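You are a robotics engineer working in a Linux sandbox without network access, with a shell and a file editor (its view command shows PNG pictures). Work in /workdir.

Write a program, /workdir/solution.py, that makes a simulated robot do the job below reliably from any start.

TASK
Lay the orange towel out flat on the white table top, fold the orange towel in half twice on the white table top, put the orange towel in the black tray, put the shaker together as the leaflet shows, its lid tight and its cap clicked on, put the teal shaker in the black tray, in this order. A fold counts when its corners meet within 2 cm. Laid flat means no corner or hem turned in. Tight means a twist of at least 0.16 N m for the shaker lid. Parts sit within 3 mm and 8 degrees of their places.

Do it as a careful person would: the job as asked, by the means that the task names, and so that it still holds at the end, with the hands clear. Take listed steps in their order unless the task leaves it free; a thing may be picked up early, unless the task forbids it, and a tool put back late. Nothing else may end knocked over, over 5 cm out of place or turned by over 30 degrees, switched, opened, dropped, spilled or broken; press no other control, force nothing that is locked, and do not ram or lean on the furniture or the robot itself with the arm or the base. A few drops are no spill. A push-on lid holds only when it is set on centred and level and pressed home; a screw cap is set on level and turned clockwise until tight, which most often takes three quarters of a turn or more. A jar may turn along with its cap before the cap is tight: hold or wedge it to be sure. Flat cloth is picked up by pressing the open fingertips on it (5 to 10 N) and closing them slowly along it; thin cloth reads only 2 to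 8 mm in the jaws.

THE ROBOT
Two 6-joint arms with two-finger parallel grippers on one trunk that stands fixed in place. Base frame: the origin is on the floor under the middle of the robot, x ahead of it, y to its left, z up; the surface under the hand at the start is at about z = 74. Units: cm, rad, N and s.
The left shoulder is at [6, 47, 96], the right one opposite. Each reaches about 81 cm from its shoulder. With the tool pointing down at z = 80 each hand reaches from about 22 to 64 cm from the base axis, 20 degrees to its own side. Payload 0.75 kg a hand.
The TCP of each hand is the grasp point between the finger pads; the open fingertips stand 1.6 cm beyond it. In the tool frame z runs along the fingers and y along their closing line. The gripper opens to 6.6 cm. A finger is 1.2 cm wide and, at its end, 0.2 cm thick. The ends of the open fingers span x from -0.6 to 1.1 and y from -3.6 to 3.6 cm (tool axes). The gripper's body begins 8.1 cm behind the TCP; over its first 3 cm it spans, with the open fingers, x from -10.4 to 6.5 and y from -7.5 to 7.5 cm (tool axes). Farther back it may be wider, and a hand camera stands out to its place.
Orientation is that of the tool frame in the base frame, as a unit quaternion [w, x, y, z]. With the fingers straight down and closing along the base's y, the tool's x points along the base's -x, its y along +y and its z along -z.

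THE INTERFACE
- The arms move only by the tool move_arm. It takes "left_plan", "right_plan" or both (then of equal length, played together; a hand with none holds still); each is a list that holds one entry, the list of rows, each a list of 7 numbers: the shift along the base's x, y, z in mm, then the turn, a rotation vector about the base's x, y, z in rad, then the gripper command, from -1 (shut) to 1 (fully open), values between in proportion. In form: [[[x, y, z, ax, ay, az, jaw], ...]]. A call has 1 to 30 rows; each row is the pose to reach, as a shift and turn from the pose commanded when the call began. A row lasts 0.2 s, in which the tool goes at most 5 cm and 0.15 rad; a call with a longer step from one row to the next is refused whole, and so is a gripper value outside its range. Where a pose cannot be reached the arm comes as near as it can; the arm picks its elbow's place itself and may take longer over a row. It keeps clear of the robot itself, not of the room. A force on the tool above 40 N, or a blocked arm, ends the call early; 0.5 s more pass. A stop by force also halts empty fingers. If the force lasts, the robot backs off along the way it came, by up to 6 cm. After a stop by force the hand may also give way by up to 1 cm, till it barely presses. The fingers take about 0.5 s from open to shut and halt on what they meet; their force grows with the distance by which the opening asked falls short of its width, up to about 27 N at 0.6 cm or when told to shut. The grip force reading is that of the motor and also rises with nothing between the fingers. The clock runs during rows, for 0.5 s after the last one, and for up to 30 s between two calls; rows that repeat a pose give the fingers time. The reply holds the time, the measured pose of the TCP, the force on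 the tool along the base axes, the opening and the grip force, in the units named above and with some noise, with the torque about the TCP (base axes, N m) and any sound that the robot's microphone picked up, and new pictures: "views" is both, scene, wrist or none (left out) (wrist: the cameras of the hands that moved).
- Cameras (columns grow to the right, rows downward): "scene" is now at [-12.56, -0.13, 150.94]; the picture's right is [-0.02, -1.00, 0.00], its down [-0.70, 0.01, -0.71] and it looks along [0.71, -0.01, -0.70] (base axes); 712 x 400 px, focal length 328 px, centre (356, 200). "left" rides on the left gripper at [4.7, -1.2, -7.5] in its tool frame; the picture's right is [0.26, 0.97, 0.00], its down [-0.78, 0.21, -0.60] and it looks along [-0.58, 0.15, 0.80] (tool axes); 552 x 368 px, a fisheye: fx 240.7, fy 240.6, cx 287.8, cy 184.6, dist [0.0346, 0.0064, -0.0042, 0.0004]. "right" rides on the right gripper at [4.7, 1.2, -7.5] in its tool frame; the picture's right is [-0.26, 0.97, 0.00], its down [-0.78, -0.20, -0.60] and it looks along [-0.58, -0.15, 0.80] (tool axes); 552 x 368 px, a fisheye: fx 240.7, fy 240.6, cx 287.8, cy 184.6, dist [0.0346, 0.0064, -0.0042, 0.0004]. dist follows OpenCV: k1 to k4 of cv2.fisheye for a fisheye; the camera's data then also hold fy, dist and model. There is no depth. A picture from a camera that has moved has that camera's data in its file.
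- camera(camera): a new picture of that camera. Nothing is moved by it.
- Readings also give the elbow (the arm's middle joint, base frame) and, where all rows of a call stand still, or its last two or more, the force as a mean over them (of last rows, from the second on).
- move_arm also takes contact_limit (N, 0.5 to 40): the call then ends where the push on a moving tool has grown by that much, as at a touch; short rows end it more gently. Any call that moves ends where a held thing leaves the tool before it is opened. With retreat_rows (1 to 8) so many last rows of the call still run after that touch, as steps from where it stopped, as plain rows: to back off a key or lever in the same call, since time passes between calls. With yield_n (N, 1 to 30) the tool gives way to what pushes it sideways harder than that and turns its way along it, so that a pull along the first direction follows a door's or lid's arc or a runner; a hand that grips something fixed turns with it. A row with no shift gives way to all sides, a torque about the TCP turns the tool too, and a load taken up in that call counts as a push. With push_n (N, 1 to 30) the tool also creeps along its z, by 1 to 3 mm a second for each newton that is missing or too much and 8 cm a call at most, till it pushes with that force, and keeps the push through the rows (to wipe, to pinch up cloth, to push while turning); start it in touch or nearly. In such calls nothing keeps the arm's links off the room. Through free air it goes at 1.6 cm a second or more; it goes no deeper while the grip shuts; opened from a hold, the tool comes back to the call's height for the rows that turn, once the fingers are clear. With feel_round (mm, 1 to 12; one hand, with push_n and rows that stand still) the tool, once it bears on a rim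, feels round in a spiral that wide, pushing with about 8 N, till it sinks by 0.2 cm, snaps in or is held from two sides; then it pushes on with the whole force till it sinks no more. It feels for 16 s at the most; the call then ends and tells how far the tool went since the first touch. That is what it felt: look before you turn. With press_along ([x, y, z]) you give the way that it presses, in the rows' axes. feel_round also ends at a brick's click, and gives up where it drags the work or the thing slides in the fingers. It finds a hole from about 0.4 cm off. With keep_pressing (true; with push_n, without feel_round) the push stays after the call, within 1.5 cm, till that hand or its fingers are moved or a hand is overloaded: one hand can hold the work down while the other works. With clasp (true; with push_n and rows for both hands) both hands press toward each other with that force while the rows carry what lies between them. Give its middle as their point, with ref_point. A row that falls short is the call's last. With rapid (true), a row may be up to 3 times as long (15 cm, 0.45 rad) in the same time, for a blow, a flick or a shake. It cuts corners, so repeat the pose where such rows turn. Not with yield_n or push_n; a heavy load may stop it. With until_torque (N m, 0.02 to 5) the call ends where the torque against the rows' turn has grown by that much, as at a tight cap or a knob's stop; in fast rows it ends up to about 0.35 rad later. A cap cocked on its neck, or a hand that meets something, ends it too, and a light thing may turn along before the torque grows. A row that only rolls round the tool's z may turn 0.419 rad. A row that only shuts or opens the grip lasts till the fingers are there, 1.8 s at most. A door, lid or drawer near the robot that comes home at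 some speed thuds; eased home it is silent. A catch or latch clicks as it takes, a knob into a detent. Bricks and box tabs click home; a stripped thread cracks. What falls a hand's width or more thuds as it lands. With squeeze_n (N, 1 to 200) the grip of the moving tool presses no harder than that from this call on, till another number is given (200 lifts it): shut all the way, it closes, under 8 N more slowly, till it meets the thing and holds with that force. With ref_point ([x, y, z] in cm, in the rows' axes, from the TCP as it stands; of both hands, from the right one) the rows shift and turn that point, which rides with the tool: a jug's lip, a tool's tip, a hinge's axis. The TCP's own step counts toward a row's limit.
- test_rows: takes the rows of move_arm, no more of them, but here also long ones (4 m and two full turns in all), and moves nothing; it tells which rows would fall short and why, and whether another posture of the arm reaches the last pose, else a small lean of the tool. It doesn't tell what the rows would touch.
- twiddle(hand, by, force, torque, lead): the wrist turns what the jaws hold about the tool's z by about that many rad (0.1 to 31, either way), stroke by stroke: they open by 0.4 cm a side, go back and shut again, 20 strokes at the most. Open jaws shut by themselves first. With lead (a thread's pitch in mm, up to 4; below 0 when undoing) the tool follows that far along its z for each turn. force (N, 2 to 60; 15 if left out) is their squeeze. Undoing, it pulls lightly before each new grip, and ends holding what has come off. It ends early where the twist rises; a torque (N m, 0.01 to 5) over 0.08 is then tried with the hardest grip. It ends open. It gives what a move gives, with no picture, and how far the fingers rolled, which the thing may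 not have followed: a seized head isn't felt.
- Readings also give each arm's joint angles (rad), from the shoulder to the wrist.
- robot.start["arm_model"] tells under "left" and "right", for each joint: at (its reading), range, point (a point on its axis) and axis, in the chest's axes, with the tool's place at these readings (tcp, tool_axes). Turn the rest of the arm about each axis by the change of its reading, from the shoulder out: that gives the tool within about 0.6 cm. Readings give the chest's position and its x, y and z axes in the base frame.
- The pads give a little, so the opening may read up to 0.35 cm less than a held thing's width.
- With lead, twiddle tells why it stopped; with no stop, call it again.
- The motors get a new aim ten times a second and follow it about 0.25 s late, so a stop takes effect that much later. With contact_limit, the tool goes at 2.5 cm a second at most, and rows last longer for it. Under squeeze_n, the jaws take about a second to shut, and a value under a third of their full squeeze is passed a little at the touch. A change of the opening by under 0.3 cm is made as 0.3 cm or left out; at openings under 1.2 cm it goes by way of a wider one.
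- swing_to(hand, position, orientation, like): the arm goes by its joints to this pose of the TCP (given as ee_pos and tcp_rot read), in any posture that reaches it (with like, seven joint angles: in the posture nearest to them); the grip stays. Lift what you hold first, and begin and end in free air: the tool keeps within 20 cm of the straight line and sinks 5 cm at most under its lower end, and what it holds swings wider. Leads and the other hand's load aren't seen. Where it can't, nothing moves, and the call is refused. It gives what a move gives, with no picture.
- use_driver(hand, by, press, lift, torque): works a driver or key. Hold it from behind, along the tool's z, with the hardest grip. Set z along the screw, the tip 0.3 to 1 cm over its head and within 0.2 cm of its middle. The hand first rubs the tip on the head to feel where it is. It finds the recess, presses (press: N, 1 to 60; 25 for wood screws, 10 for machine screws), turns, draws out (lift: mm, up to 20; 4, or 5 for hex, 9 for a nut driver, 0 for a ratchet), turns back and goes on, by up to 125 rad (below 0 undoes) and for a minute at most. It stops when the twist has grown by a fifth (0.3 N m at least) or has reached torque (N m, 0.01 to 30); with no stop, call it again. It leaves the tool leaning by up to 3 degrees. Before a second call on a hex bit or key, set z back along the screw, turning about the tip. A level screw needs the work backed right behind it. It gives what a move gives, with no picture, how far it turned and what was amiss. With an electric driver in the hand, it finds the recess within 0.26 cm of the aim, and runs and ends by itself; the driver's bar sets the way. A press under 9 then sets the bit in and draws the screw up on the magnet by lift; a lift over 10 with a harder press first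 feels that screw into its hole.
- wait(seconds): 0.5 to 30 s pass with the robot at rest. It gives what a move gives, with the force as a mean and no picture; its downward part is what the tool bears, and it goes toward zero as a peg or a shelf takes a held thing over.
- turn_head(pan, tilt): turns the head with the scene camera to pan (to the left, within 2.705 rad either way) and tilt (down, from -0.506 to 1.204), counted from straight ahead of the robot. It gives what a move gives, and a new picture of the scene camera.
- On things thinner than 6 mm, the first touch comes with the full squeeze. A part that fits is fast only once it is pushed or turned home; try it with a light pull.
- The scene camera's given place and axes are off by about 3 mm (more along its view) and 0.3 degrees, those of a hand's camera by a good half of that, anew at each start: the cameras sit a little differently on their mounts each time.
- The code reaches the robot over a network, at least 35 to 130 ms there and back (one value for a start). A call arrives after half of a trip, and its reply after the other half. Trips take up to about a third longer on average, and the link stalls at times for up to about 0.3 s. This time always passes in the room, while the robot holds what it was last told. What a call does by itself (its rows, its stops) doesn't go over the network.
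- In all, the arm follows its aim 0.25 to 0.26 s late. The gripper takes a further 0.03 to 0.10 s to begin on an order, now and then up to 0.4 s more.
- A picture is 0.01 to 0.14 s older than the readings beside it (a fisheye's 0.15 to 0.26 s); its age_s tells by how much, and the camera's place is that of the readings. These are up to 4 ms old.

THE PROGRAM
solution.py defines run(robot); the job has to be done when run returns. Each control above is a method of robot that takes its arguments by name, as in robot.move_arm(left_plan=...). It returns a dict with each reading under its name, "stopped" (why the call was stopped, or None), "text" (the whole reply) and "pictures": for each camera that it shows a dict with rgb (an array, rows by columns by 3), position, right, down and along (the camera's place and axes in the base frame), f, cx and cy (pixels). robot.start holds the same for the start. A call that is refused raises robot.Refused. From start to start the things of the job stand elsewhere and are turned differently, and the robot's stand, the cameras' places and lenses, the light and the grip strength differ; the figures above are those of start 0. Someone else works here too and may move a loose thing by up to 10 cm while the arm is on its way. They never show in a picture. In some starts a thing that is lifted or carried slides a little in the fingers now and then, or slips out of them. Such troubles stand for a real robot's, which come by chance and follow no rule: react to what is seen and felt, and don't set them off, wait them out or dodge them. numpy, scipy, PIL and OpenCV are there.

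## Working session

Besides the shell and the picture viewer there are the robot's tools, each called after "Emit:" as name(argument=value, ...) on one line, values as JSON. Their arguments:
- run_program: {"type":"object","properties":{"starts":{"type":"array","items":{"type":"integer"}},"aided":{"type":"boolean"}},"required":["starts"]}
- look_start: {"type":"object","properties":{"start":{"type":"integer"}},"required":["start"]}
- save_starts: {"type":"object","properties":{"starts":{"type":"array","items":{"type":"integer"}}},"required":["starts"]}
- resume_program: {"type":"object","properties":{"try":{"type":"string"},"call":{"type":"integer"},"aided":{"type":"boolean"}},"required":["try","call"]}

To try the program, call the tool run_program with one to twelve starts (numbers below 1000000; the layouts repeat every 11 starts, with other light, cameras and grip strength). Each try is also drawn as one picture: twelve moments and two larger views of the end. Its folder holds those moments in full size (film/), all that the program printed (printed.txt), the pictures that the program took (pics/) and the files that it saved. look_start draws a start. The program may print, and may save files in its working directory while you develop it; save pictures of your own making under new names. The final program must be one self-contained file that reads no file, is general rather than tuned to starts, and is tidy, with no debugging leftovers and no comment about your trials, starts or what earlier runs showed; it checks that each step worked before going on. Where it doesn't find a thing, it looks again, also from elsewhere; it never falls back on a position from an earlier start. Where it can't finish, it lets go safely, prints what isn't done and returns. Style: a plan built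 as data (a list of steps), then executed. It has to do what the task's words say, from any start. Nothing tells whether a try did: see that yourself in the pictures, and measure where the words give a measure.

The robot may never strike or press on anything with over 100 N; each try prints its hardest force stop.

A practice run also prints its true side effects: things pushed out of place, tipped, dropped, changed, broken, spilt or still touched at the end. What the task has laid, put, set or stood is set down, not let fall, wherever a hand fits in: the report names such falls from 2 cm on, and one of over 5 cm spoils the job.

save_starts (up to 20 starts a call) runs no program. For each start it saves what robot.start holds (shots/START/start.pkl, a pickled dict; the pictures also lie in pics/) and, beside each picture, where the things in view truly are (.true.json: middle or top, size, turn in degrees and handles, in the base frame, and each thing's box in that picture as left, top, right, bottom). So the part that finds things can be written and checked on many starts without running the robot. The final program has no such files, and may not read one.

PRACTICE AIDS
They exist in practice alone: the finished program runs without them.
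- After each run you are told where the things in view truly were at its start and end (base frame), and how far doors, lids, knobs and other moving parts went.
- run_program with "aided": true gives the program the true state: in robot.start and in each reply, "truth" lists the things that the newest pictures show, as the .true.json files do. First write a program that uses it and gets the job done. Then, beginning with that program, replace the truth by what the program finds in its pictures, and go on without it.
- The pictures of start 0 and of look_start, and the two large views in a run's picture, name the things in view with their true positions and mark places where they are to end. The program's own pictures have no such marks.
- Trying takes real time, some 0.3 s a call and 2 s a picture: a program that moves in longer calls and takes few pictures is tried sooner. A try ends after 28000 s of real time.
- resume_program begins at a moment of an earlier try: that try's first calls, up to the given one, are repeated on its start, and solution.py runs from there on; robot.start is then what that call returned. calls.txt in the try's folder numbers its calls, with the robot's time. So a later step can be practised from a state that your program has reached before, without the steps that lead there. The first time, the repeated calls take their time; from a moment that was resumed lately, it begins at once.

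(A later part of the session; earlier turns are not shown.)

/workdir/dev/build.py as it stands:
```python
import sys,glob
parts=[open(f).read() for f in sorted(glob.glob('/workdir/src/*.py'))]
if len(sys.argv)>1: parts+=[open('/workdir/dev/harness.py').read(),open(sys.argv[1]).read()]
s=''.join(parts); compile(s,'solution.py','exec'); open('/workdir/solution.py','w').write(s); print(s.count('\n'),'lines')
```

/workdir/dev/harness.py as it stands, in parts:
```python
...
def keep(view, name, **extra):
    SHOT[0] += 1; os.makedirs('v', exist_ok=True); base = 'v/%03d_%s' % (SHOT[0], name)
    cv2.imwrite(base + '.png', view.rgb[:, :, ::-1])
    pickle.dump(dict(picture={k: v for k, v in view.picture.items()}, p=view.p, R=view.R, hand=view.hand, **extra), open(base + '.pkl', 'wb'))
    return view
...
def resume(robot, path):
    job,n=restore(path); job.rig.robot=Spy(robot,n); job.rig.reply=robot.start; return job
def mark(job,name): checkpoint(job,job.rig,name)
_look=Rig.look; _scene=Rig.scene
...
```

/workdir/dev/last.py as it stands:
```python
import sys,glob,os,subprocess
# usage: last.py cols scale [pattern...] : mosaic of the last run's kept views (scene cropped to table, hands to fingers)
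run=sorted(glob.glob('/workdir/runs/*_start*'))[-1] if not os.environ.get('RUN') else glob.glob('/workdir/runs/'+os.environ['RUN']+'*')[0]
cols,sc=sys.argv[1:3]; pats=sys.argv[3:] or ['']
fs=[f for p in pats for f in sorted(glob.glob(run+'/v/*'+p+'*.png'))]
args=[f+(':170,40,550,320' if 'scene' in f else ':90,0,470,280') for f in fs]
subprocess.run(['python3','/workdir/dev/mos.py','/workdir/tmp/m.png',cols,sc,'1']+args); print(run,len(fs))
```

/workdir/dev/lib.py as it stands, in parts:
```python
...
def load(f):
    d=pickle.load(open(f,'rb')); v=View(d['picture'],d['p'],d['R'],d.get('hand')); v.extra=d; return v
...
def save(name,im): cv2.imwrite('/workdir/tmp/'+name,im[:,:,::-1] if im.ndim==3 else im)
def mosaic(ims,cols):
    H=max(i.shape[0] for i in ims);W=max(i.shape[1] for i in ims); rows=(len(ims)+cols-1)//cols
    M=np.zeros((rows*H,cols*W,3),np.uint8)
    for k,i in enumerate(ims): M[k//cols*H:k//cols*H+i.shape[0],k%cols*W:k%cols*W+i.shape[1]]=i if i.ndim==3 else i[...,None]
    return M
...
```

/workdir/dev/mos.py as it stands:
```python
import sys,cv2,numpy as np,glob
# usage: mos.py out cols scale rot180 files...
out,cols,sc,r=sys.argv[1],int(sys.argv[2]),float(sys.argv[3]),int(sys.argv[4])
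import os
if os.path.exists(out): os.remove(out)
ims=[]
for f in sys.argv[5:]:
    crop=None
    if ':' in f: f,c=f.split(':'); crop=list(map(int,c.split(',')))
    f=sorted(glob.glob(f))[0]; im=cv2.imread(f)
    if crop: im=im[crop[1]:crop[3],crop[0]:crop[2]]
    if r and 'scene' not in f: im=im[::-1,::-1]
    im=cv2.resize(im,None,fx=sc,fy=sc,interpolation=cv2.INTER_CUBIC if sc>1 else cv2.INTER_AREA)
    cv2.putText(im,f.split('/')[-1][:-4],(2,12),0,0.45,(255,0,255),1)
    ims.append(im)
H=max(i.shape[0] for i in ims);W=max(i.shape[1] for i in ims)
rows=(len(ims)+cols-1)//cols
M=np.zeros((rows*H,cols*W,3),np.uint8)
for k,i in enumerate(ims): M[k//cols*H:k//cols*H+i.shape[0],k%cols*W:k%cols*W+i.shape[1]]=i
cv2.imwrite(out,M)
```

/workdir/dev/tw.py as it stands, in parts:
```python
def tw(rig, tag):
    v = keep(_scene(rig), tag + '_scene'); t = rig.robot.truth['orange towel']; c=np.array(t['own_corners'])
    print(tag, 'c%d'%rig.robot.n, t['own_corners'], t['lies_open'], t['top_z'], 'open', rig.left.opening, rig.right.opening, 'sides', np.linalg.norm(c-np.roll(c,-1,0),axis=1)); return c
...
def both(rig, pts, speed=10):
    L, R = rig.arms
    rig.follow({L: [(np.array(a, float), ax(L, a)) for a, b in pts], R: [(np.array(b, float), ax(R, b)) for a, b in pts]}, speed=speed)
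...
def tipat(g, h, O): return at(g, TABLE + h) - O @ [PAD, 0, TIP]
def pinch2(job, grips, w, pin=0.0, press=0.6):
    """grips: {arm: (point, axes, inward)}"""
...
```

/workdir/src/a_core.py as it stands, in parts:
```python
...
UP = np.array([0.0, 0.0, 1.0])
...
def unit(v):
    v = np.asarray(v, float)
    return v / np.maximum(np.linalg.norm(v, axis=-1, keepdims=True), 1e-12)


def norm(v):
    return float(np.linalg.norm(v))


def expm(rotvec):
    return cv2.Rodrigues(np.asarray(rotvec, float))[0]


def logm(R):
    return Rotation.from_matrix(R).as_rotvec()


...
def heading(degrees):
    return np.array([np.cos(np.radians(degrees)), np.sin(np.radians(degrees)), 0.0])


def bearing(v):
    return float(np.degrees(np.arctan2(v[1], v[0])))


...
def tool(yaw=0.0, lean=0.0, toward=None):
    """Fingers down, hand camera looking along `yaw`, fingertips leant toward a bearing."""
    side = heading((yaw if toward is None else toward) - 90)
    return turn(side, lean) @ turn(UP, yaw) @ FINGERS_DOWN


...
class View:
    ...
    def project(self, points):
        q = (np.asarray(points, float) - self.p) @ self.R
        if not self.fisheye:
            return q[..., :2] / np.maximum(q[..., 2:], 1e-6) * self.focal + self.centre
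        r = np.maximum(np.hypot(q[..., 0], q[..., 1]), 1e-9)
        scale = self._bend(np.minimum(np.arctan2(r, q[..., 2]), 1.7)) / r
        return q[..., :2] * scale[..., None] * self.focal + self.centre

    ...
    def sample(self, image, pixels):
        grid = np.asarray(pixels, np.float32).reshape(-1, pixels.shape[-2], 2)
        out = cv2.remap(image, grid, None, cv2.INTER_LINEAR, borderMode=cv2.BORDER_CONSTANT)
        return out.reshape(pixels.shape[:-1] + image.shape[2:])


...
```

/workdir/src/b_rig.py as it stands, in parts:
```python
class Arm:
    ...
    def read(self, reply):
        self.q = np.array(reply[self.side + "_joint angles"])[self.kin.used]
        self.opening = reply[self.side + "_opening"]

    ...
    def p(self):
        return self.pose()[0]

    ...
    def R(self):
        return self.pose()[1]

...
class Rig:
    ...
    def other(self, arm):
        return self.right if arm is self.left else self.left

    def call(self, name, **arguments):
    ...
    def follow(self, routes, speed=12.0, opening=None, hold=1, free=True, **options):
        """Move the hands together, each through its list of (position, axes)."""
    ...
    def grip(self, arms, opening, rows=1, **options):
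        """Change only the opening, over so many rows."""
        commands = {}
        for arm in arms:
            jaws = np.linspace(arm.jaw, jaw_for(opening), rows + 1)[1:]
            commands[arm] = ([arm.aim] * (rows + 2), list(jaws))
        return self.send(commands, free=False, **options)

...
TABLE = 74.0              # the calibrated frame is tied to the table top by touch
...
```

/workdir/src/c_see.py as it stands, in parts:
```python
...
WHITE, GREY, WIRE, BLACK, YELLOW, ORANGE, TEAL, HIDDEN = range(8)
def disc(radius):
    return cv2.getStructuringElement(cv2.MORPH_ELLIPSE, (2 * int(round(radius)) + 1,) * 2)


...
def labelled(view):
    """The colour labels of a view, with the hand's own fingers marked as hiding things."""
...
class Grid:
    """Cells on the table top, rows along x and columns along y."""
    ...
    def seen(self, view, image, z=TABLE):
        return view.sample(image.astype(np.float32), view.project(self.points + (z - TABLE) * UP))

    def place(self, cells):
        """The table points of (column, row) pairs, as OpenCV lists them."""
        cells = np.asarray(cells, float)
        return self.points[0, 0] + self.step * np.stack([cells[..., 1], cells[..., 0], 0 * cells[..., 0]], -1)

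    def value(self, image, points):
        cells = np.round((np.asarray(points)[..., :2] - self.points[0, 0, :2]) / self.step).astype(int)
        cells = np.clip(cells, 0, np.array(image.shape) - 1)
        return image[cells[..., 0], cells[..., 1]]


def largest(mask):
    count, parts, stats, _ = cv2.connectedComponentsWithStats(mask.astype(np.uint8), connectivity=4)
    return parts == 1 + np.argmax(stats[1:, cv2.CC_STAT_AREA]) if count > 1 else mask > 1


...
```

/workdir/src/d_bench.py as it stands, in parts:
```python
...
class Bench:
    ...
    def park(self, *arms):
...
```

View /workdir/tmp/m.png

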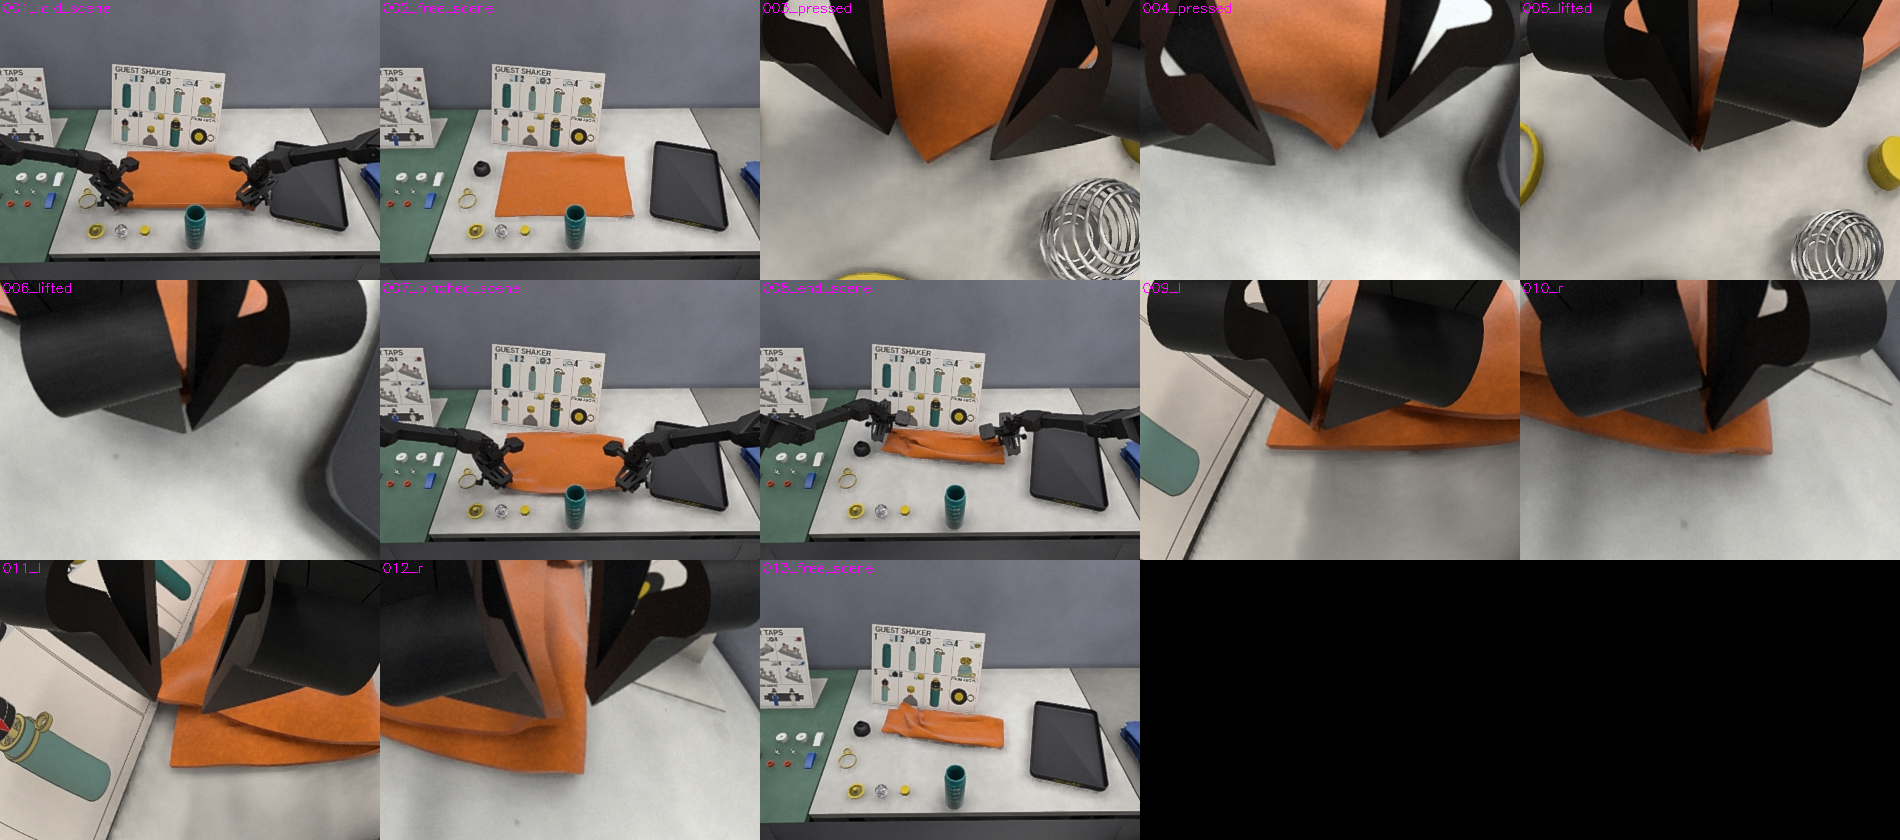

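```bash
cd /workdir && cat >> dev/tw.py <<'E'
def page(a, g, e, R1, slack, h=1.0, r=1.0):
    R0 = a.R; out = []; rad = norm((e-g)[:2])/2
    for ang in (25, 45, 65, 90, 115, 135, 150, 165, 180):
        u = (1 - np.cos(np.radians(ang)))/2; s = np.sin(np.radians(ang))
        O = expm(min(1, ang/150) * logm(R1 @ R0.T)) @ R0
        out.append((tipat(g + u*(e - g) - a.sign*slack*s*heading(90), h + (r*rad-h)*s, O), O))
    return out
def letgo(job, arms, w=4.5):
    rig = job.rig
    rig.grip(arms, w, rows=6); rig.follow({a: [(a.p + 6*UP, a.R)] for a in arms}, speed=5)
    for a in arms: keep(_look(rig, a), 'free')
E
cat dev/tw.py > dev/x5.py; cat >> dev/x5.py <<'E'
def run(robot):
    job = resume(robot, '016_start4/ck_up.pkl'); rig = job.rig; L, R = rig.arms
    both(rig, [((66,22.5,107), (66,-21.5,107))], speed=7); rig.call('wait', seconds=1.5)
    both(rig, [((x,22.5,z), (x,-21.5,z)) for x, z in ((65,104.5), (58,101), (48,91.5), (39,78.5), (37.5,76.6))], speed=8); c = tw(rig, 'laid')
    rig.grip([L, R], 4, rows=6); rig.follow({a: [(a.p + 6*UP, a.R)] for a in rig.arms}); job.bench.park(); c = tw(rig, 'free')
    mark(job, 'laid')
    X = heading(0); Y = heading(90)
    gl, gr = c[0] + 0.8*X - 1.5*Y, c[1] + 0.8*X + 1.5*Y
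    pinch2(job, {L: (gl, tool(-90), X), R: (gr, tool(90), X)}, 3.6, pin=1.2); tw(rig, 'pinched')
    if min(L.opening, R.opening) < .1: return
    el, er = c[3] - 2.0*X - 1.5*Y, c[2] - 2.0*X + 1.5*Y
    rl, rr = page(L, gl + 1.2*X, el, tool(-90, 18, -30), .3), page(R, gr + 1.2*X, er, tool(90, 18, 30), .3)
    rig.follow({L: rl[:6], R: rr[:6]}, speed=7); tw(rig, 'mid')
    rig.follow({L: rl[6:], R: rr[6:]}, speed=5); tw(rig, 'end'); keep(_look(rig, L), 'l'); keep(_look(rig, R), 'r')
    letgo(job, [L, R])
    job.bench.park(); c = tw(rig, 'free'); print(c[0]-c[3], c[1]-c[2])
    mark(job, 'fold')
E
python3 dev/build.py dev/x5.py
```

```text
1231 lines
```

Emit:
resume_program(try="runs/016_start4", call=185, aided=true)

```text
start 4: the program ran to its end; ended at 450 s after 37 calls; force stops 0; side effects: none; picture: runs/019_start4/film.png
truly, at the start (base frame, cm): orange towel middle [62.3, 12.7, 76.5], its own corners [[65.9, 21.6, 74.3], [59.9, 7.1, 74.3], [56.4, -2.1, 74.3], [67.5, 23.1, 74.3]], 23% lying open; white table top top [59.5, -9.0, 74.0], turned -90.0 degrees; black tray top [50.0, -40.0, 74.4], turned -104.0 degrees; teal shaker middle [51.1, 17.7, 81.5], turned -92.0 degrees; whisk ball middle [33.6, 19.8, 75.8], turned -63.0 degrees; yellow strainer middle [31.3, 27.2, 75.1], turned -84.0 degrees; carry ring middle [44.0, 32.9, 74.4], turned 14.0 degrees; shaker lid middle [56.1, 28.0, 76.3], turned 105.0 degrees; spout cap middle [41.4, 14.7, 74.8], turned 89.0 degrees; orange seal cup middle [41.5, 57.3, 74.6], turned -90.0 degrees; coil spring middle [46.5, 57.2, 74.7], turned -90.0 degrees; orange seal cup middle [41.5, 51.8, 74.6], turned -90.0 degrees; screw bonnet middle [52.5, 57.8, 74.8], turned 90.0 degrees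; tap body middle [51.8, 90.8, 77.2], turned -90.0 degrees; valve stem middle [43.0, 96.7, 78.1], turned -90.0 degrees; screw bonnet middle [52.5, 50.8, 74.8], turned 90.0 degrees
truly, at the end (base frame, cm): orange towel middle [56.6, 0.0, 74.6], its own corners [[64.3, 21.7, 74.9], [61.4, -22.1, 75.8], [61.5, -22.4, 74.3], [63.8, 22.1, 74.3]], 51% lying open; white table top top [59.5, -9.0, 74.0], turned -90.0 degrees; black tray top [49.9, -41.9, 74.4], turned -105.0 degrees; teal shaker middle [28.1, -2.5, 81.5], turned -95.0 degrees; whisk ball middle [30.6, 19.3, 75.8], turned -65.0 degrees; yellow strainer middle [31.3, 27.2, 75.1], turned -84.0 degrees; carry ring middle [44.0, 32.9, 74.4], turned 14.0 degrees; shaker lid middle [56.2, 30.2, 76.3], turned 106.0 degrees; spout cap middle [31.3, 12.4, 74.8], turned 32.0 degrees; orange seal cup middle [41.5, 57.3, 74.6], turned -90.0 degrees; orange seal cup middle [41.5, 51.8, 74.6], turned -90.0 degrees; blue tap lever middle [42.7, 44.7, 74.8], turned -90.0 degrees; folded blue t-shirt middle [44.5, -72.7, 79.2], turned -90.0 degrees; folded blue t-shirt middle [44.5, -73.2, 77.1], turned -89.0 degrees; folded blue t-shirt middle [44.5, -72.7, 75.0], turned -91.0 degrees; screw bonnet middle [52.5, 57.8, 74.8], turned 90.0 degrees
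laid c190 [[37.1, 22.6, 75.8], [37.1, -21.9, 77.3], [63.5, -22.0, 74.3], [64.9, 22.1, 74.3]] 0.92 77.3 open 0.38 0.22 sides [44.53 26.57 44.12 27.84]
free c196 [[35.9, 23.7, 74.4], [33.2, -20.4, 74.7], [62.8, -22.5, 74.3], [65.1, 22.1, 74.3]] 1.0 74.8 open 3.95 4.02 sides [44.18 29.68 44.66 29.24]
== checkpoint laid call 196 t 395.4 real 58
pinch [(array([ 1.85, -0.85,  0.39]), 0.26), (array([1.61, 0.64, 0.31]), 0.43)]
   lifted [0.25, 0.38]
pinched c208 [[38.6, 23.2, 77.7], [35.4, -18.9, 77.0], [62.8, -22.5, 74.3], [65.0, 22.2, 74.3]] 0.97 78.3 open 0.25 0.38 sides [42.23 27.77 44.75 26.64]
mid c210 [[59.3, 22.1, 84.1], [56.6, -21.0, 83.8], [62.7, -22.5, 74.3], [65.0, 22.2, 74.3]] 0.52 85.1 open 0.24 0.38 sides [43.19 11.39 44.76 11.34]
end c212 [[63.1, 22.1, 76.0], [60.7, -21.4, 75.4], [62.7, -22.5, 74.3], [64.9, 22.2, 74.3]] 0.51 77.1 open 0.24 0.38 sides [43.57  2.53 44.75  2.48]
free c222 [[64.3, 21.7, 74.9], [61.4, -22.1, 75.8], [61.5, -22.4, 74.3], [63.8, 22.1, 74.3]] 0.51 76.0 open 4.48 4.54 sides [43.91  1.53 44.56  0.88]
[ 0.5 -0.4  0.6] [-0.1  0.3  1.5]
== checkpoint fold call 222 t 449.5 real 166
```

```bash
cd /workdir && python3 dev/last.py 5 1.0
```

```text
/workdir/runs/019_start4 14
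```

View /workdir/tmp/m.png

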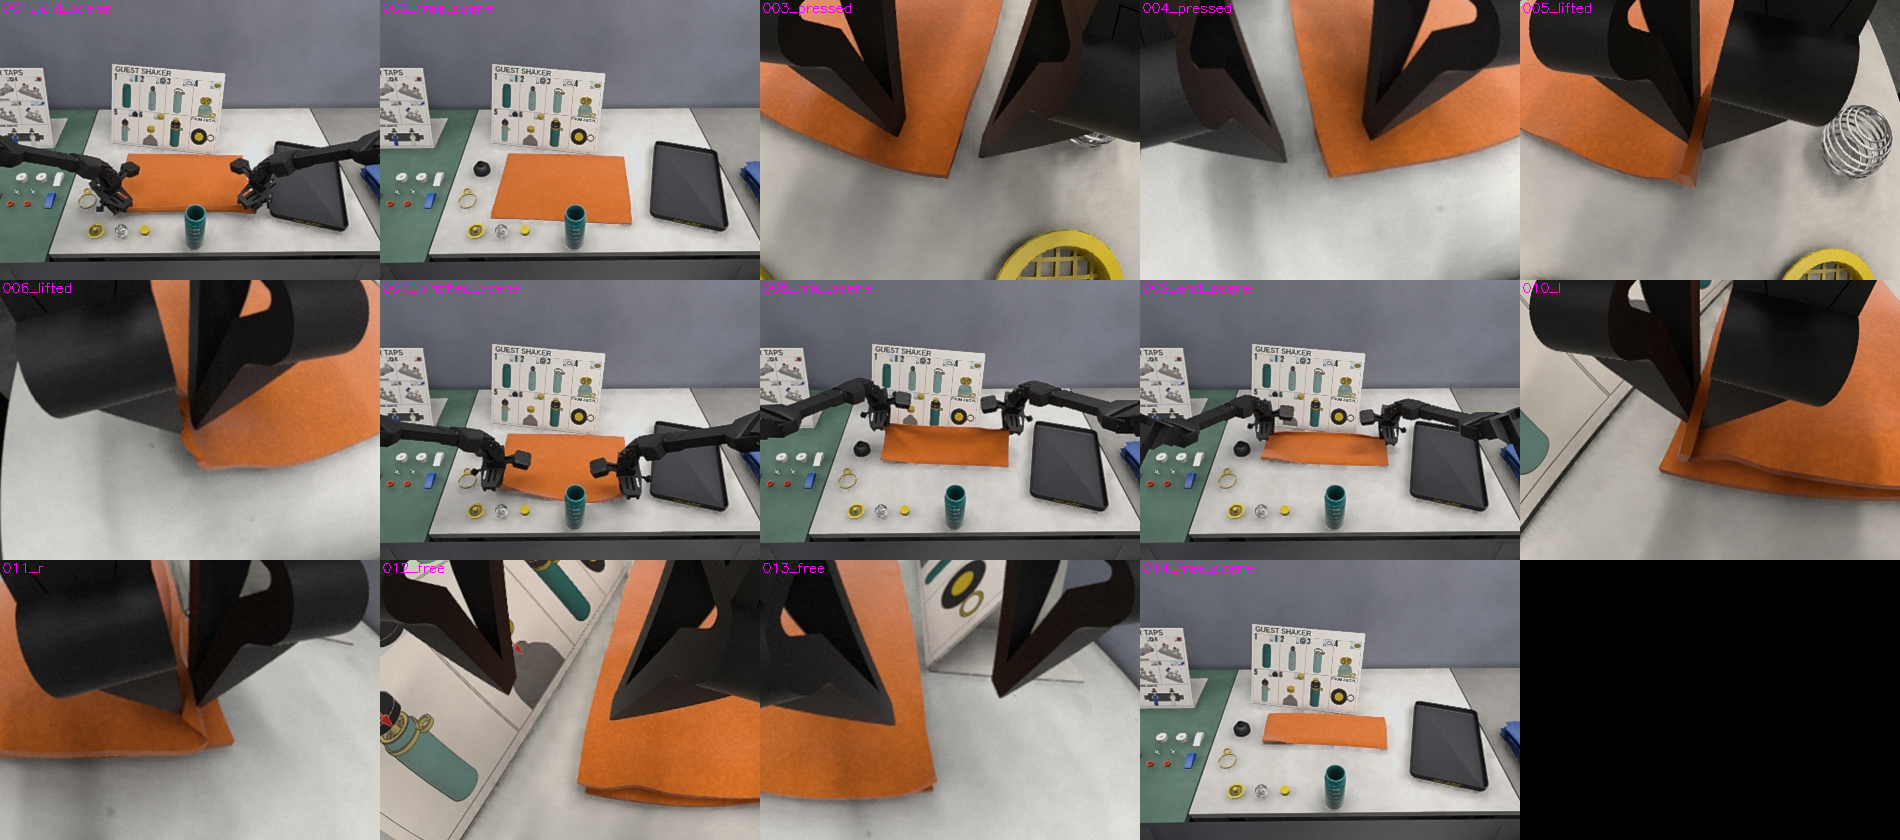

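```bash
cd /workdir
cat > src/f_towel.py <<'E'


# ---------------------------------------------------------------- seeing the towel

TOWEL = (45.0, 30.0)
CLOTH = 0.45              # its thickness


class Corner:
    """A square corner of the towel's outline, with the two hems that leave it."""

    def __init__(self, point, hems, flaw):
        self.point, self.hems, self.flaw = point, hems, flaw
        self.inward = unit(hems[0] + hems[1])


def line_through(points):
    middle = points.mean(0)
    way = np.linalg.eigh((points - middle).T @ (points - middle))[1][:, -1]
    return middle, way, float(np.sqrt((np.cross(points - middle, way) ** 2).sum(1).mean()))


def crossing(a, a_way, b, b_way):
    return a + a_way * np.cross(b - a, b_way)[2] / np.cross(a_way, b_way)[2]


class Outline:
    """The towel's silhouette in one view, as if it all lay at one height."""

    def __init__(self, view, grid, height=CLOTH):
        labels, z = labelled(view), TABLE + height
        self.grid = grid
        self.cells = ndimage.binary_fill_holes(largest(
            cv2.GaussianBlur(grid.seen(view, labels == ORANGE, z), (0, 0), 1.0) > 0.5))
        self.area = self.cells.sum() * grid.step ** 2
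        self.points, self.true = np.zeros((0, 3)), np.zeros(0, bool)
        if self.area > 10:
            cells = self.cells.astype(np.uint8)
            self.points = grid.place(cv2.findContours(cells, cv2.RETR_EXTERNAL, cv2.CHAIN_APPROX_NONE)[0][0][:, 0])
            open_table = grid.seen(view, cv2.erode(np.isin(labels, (WHITE, GREY, WIRE, ORANGE, YELLOW))
                                                   .astype(np.uint8), disc(2)), z)
            self.true = grid.value(np.pad(open_table[2:-2, 2:-2], 2), self.points) > 0.9

    def corners(self, hem=4.5):
        """The square corners whose two hems run straight over open table."""
        count, span = len(self.points), int(hem / self.grid.step / 1.1)
        if count < 4 * span:
            return []
        before, after = (unit(np.roll(self.points, k, 0) - self.points) for k in (span, -span))
        sharp = (before * after).sum(1) - 9 * (np.cross(before, after)[:, 2] > 0)
        found = []
        for k in np.nonzero((sharp == ndimage.maximum_filter1d(sharp, span, mode="wrap")) & (sharp > -0.6))[0]:
            stretches = [(k + way * np.arange(span // 5, span)) % count for way in (-1, 1)]
            if min(self.true[s].mean() for s in stretches) < 0.6:
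                continue
            (a, a_way, a_rough), (b, b_way, b_rough) = (line_through(self.points[s[self.true[s]]]) for s in stretches)
            if abs(a_way @ b_way) > 0.55:
                continue
            point = crossing(a, a_way, b, b_way)
            hems = unit([a - point, b - point])
            blunt = np.linalg.norm(self.points - point, axis=1).min()
            flaw = 1.5 * abs(hems[0] @ hems[1]) + 3 * max(a_rough, b_rough) + 0.7 * blunt
            if all(norm(point - other.point) > 2 for other in found):
                found.append(Corner(point, hems, flaw))
        return found

    def rectangle(self):
        """The four-sided figure that fits the outline, near left corner first, then clockwise from above."""
        if self.area < 100:
            return None
        box = self.grid.place(cv2.boxPoints(cv2.minAreaRect(cv2.findNonZero(self.cells.astype(np.uint8)))))
        middle = box.mean(0)
        box = np.array(sorted(box, key=lambda p: -(bearing(p - middle) - 179) % 360))
        points = self.points[self.true]
        for band in (2.0, 0.8):
            lines = []
            for a, b in zip(box, np.roll(box, -1, 0)):
                along, off = (points - a) @ unit(b - a), abs(np.cross(points - a, unit(b - a))[:, 2])
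                near = points[(off < band) & (along > 1) & (along < norm(b - a) - 1)]
                lines.append(line_through(near)[:2] if len(near) > 15 else (a, unit(b - a)))
            box = np.array([crossing(*lines[k - 1], *lines[k]) for k in range(4)])
        return box

    def misfit(self, box):
        """By how much the outline strays from the figure, at its corners or along its sides."""
        points = self.points[self.true]
        sides = [abs(np.cross(points - a, unit(b - a))[:, 2]) for a, b in zip(box, np.roll(box, -1, 0))]
        corners = np.linalg.norm(self.points[:, None] - box, axis=2).min(0)
        return max(np.percentile(np.min(sides, 0), 99), 0.7 * corners.max())
E
cat > tmp/a.py <<'E'
exec(open('/workdir/dev/lib.py').read())
G=Grid((24,76),(-40,34),0.2); ims=[]
for f in ('015*/v/001*','015*/v/005*','014*/v/005*','016*/v/001*','015*/v/009*','016*/v/009*','018*/v/002*','019*/v/002*','019*/v/014*'):
    v=load(glob.glob('/workdir/runs/'+f+'.pkl')[0]); t=time.time(); o=Outline(v,G); cs=o.corners(); box=o.rectangle()
    print(f,'area %.0f'%o.area,[(c.point[:2].round(1).tolist(),round(c.flaw,2)) for c in cs],'%.2fs'%(time.time()-t)); print('    box',box[:,:2].round(1).tolist(),np.linalg.norm(box-np.roll(box,-1,0),axis=1),'misfit %.2f'%o.misfit(box))
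    im=np.ascontiguousarray(v.sample(v.rgb,v.project(G.points+.45*UP)))
    def px(p): c=(p[:2]-G.points[0,0,:2])/G.step; return int(c[1]),int(c[0])
    for c in cs:
        for h in c.hems: cv2.line(im,px(c.point),px(c.point+4*h),(0,0,255),1)
    ims.append(im[::-1,::-1])
save('m.png',mosaic(ims,3))
E
python3 tmp/a.py
```

```text
015*/v/001* area 395 [([56.4, -1.7], np.float64(0.55)), ([71.9, 4.2], np.float64(1.33)), ([56.4, 22.7], np.float64(1.59))] 0.08s
    box [[57.8, 23.7], [74.9, 28.2], [74.1, 0.3], [56.7, -2.4]] [17.63 27.97 17.65 26.12] misfit 4.66
015*/v/005* area 622 [([39.1, -20.4], np.float64(0.38)), ([59.1, -9.0], np.float64(1.14)), ([43.9, 7.0], np.float64(0.79))] 0.07s
    box [[30.6, -3.7], [49.7, 10.3], [71.0, -39.9], [53.9, -47.0]] [23.67 54.52 18.48 49.19] misfit 8.79
014*/v/005* area 573 [([60.4, 1.1], np.float64(1.1)), ([56.4, 6.6], np.float64(1.08)), ([44.0, 5.9], np.float64(1.52))] 0.07s
    box [[42.2, 6.0], [59.3, 6.1], [57.8, -32.4], [36.7, -31.9]] [17.02 38.56 21.11 38.29] misfit 7.34
016*/v/001* area 568 [([39.6, -21.0], np.float64(0.53)), ([60.2, -22.3], np.float64(0.75)), ([43.6, 6.6], np.float64(0.63))] 0.07s
    box [[38.5, 4.0], [54.7, 8.6], [62.7, -33.4], [42.2, -36.7]] [16.83 42.68 20.72 40.87] misfit 6.06
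015*/v/009* area 616 [([46.6, 10.6], np.float64(0.62))] 0.07s
    box [[48.7, 29.5], [72.5, 26.0], [66.9, -23.0], [45.9, -20.0]] [24.05 49.37 21.27 49.53] misfit 10.67
016*/v/009* area 1290 [([34.0, -21.8], np.float64(0.44)), ([62.4, -21.9], np.float64(0.94)), ([64.2, 22.6], np.float64(0.78)), ([34.2, 22.4], np.float64(0.57))] 0.07s
    box [[34.5, 22.6], [64.7, 22.9], [63.4, -21.7], [34.1, -21.7]] [30.18 44.6  29.22 44.28] misfit 2.94
018*/v/002* area 1258 [([37.0, -21.5], np.float64(0.53)), ([63.4, -22.7], np.float64(0.91)), ([66.0, 22.4], np.float64(0.46)), ([36.9, 22.6], np.float64(0.5))] 0.07s
    box [[37.0, 22.6], [66.5, 22.5], [64.9, -22.0], [36.6, -21.4]] [29.51 44.57 28.3  44.  ] misfit 1.47
019*/v/002* area 1287 [([34.0, -20.6], np.float64(0.5)), ([62.8, -22.0], np.float64(0.96)), ([65.5, 22.2], np.float64(0.68)), ([36.0, 23.9], np.float64(0.7))] 0.07s
    box [[36.4, 23.9], [65.5, 22.1], [63.6, -22.3], [33.8, -20.7]] [29.11 44.44 29.85 44.67] misfit 2.39
019*/v/014* area 688 [([47.6, -21.0], np.float64(0.5)), ([63.0, -22.3], np.float64(0.49)), ([65.4, 21.9], np.float64(0.59)), ([51.3, 22.7], np.float64(0.63))] 0.07s
    box [[51.0, 22.5], [66.0, 22.0], [63.3, -22.8], [47.8, -21.3]] [15.01 44.87 15.57 43.9 ] misfit 0.62
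```

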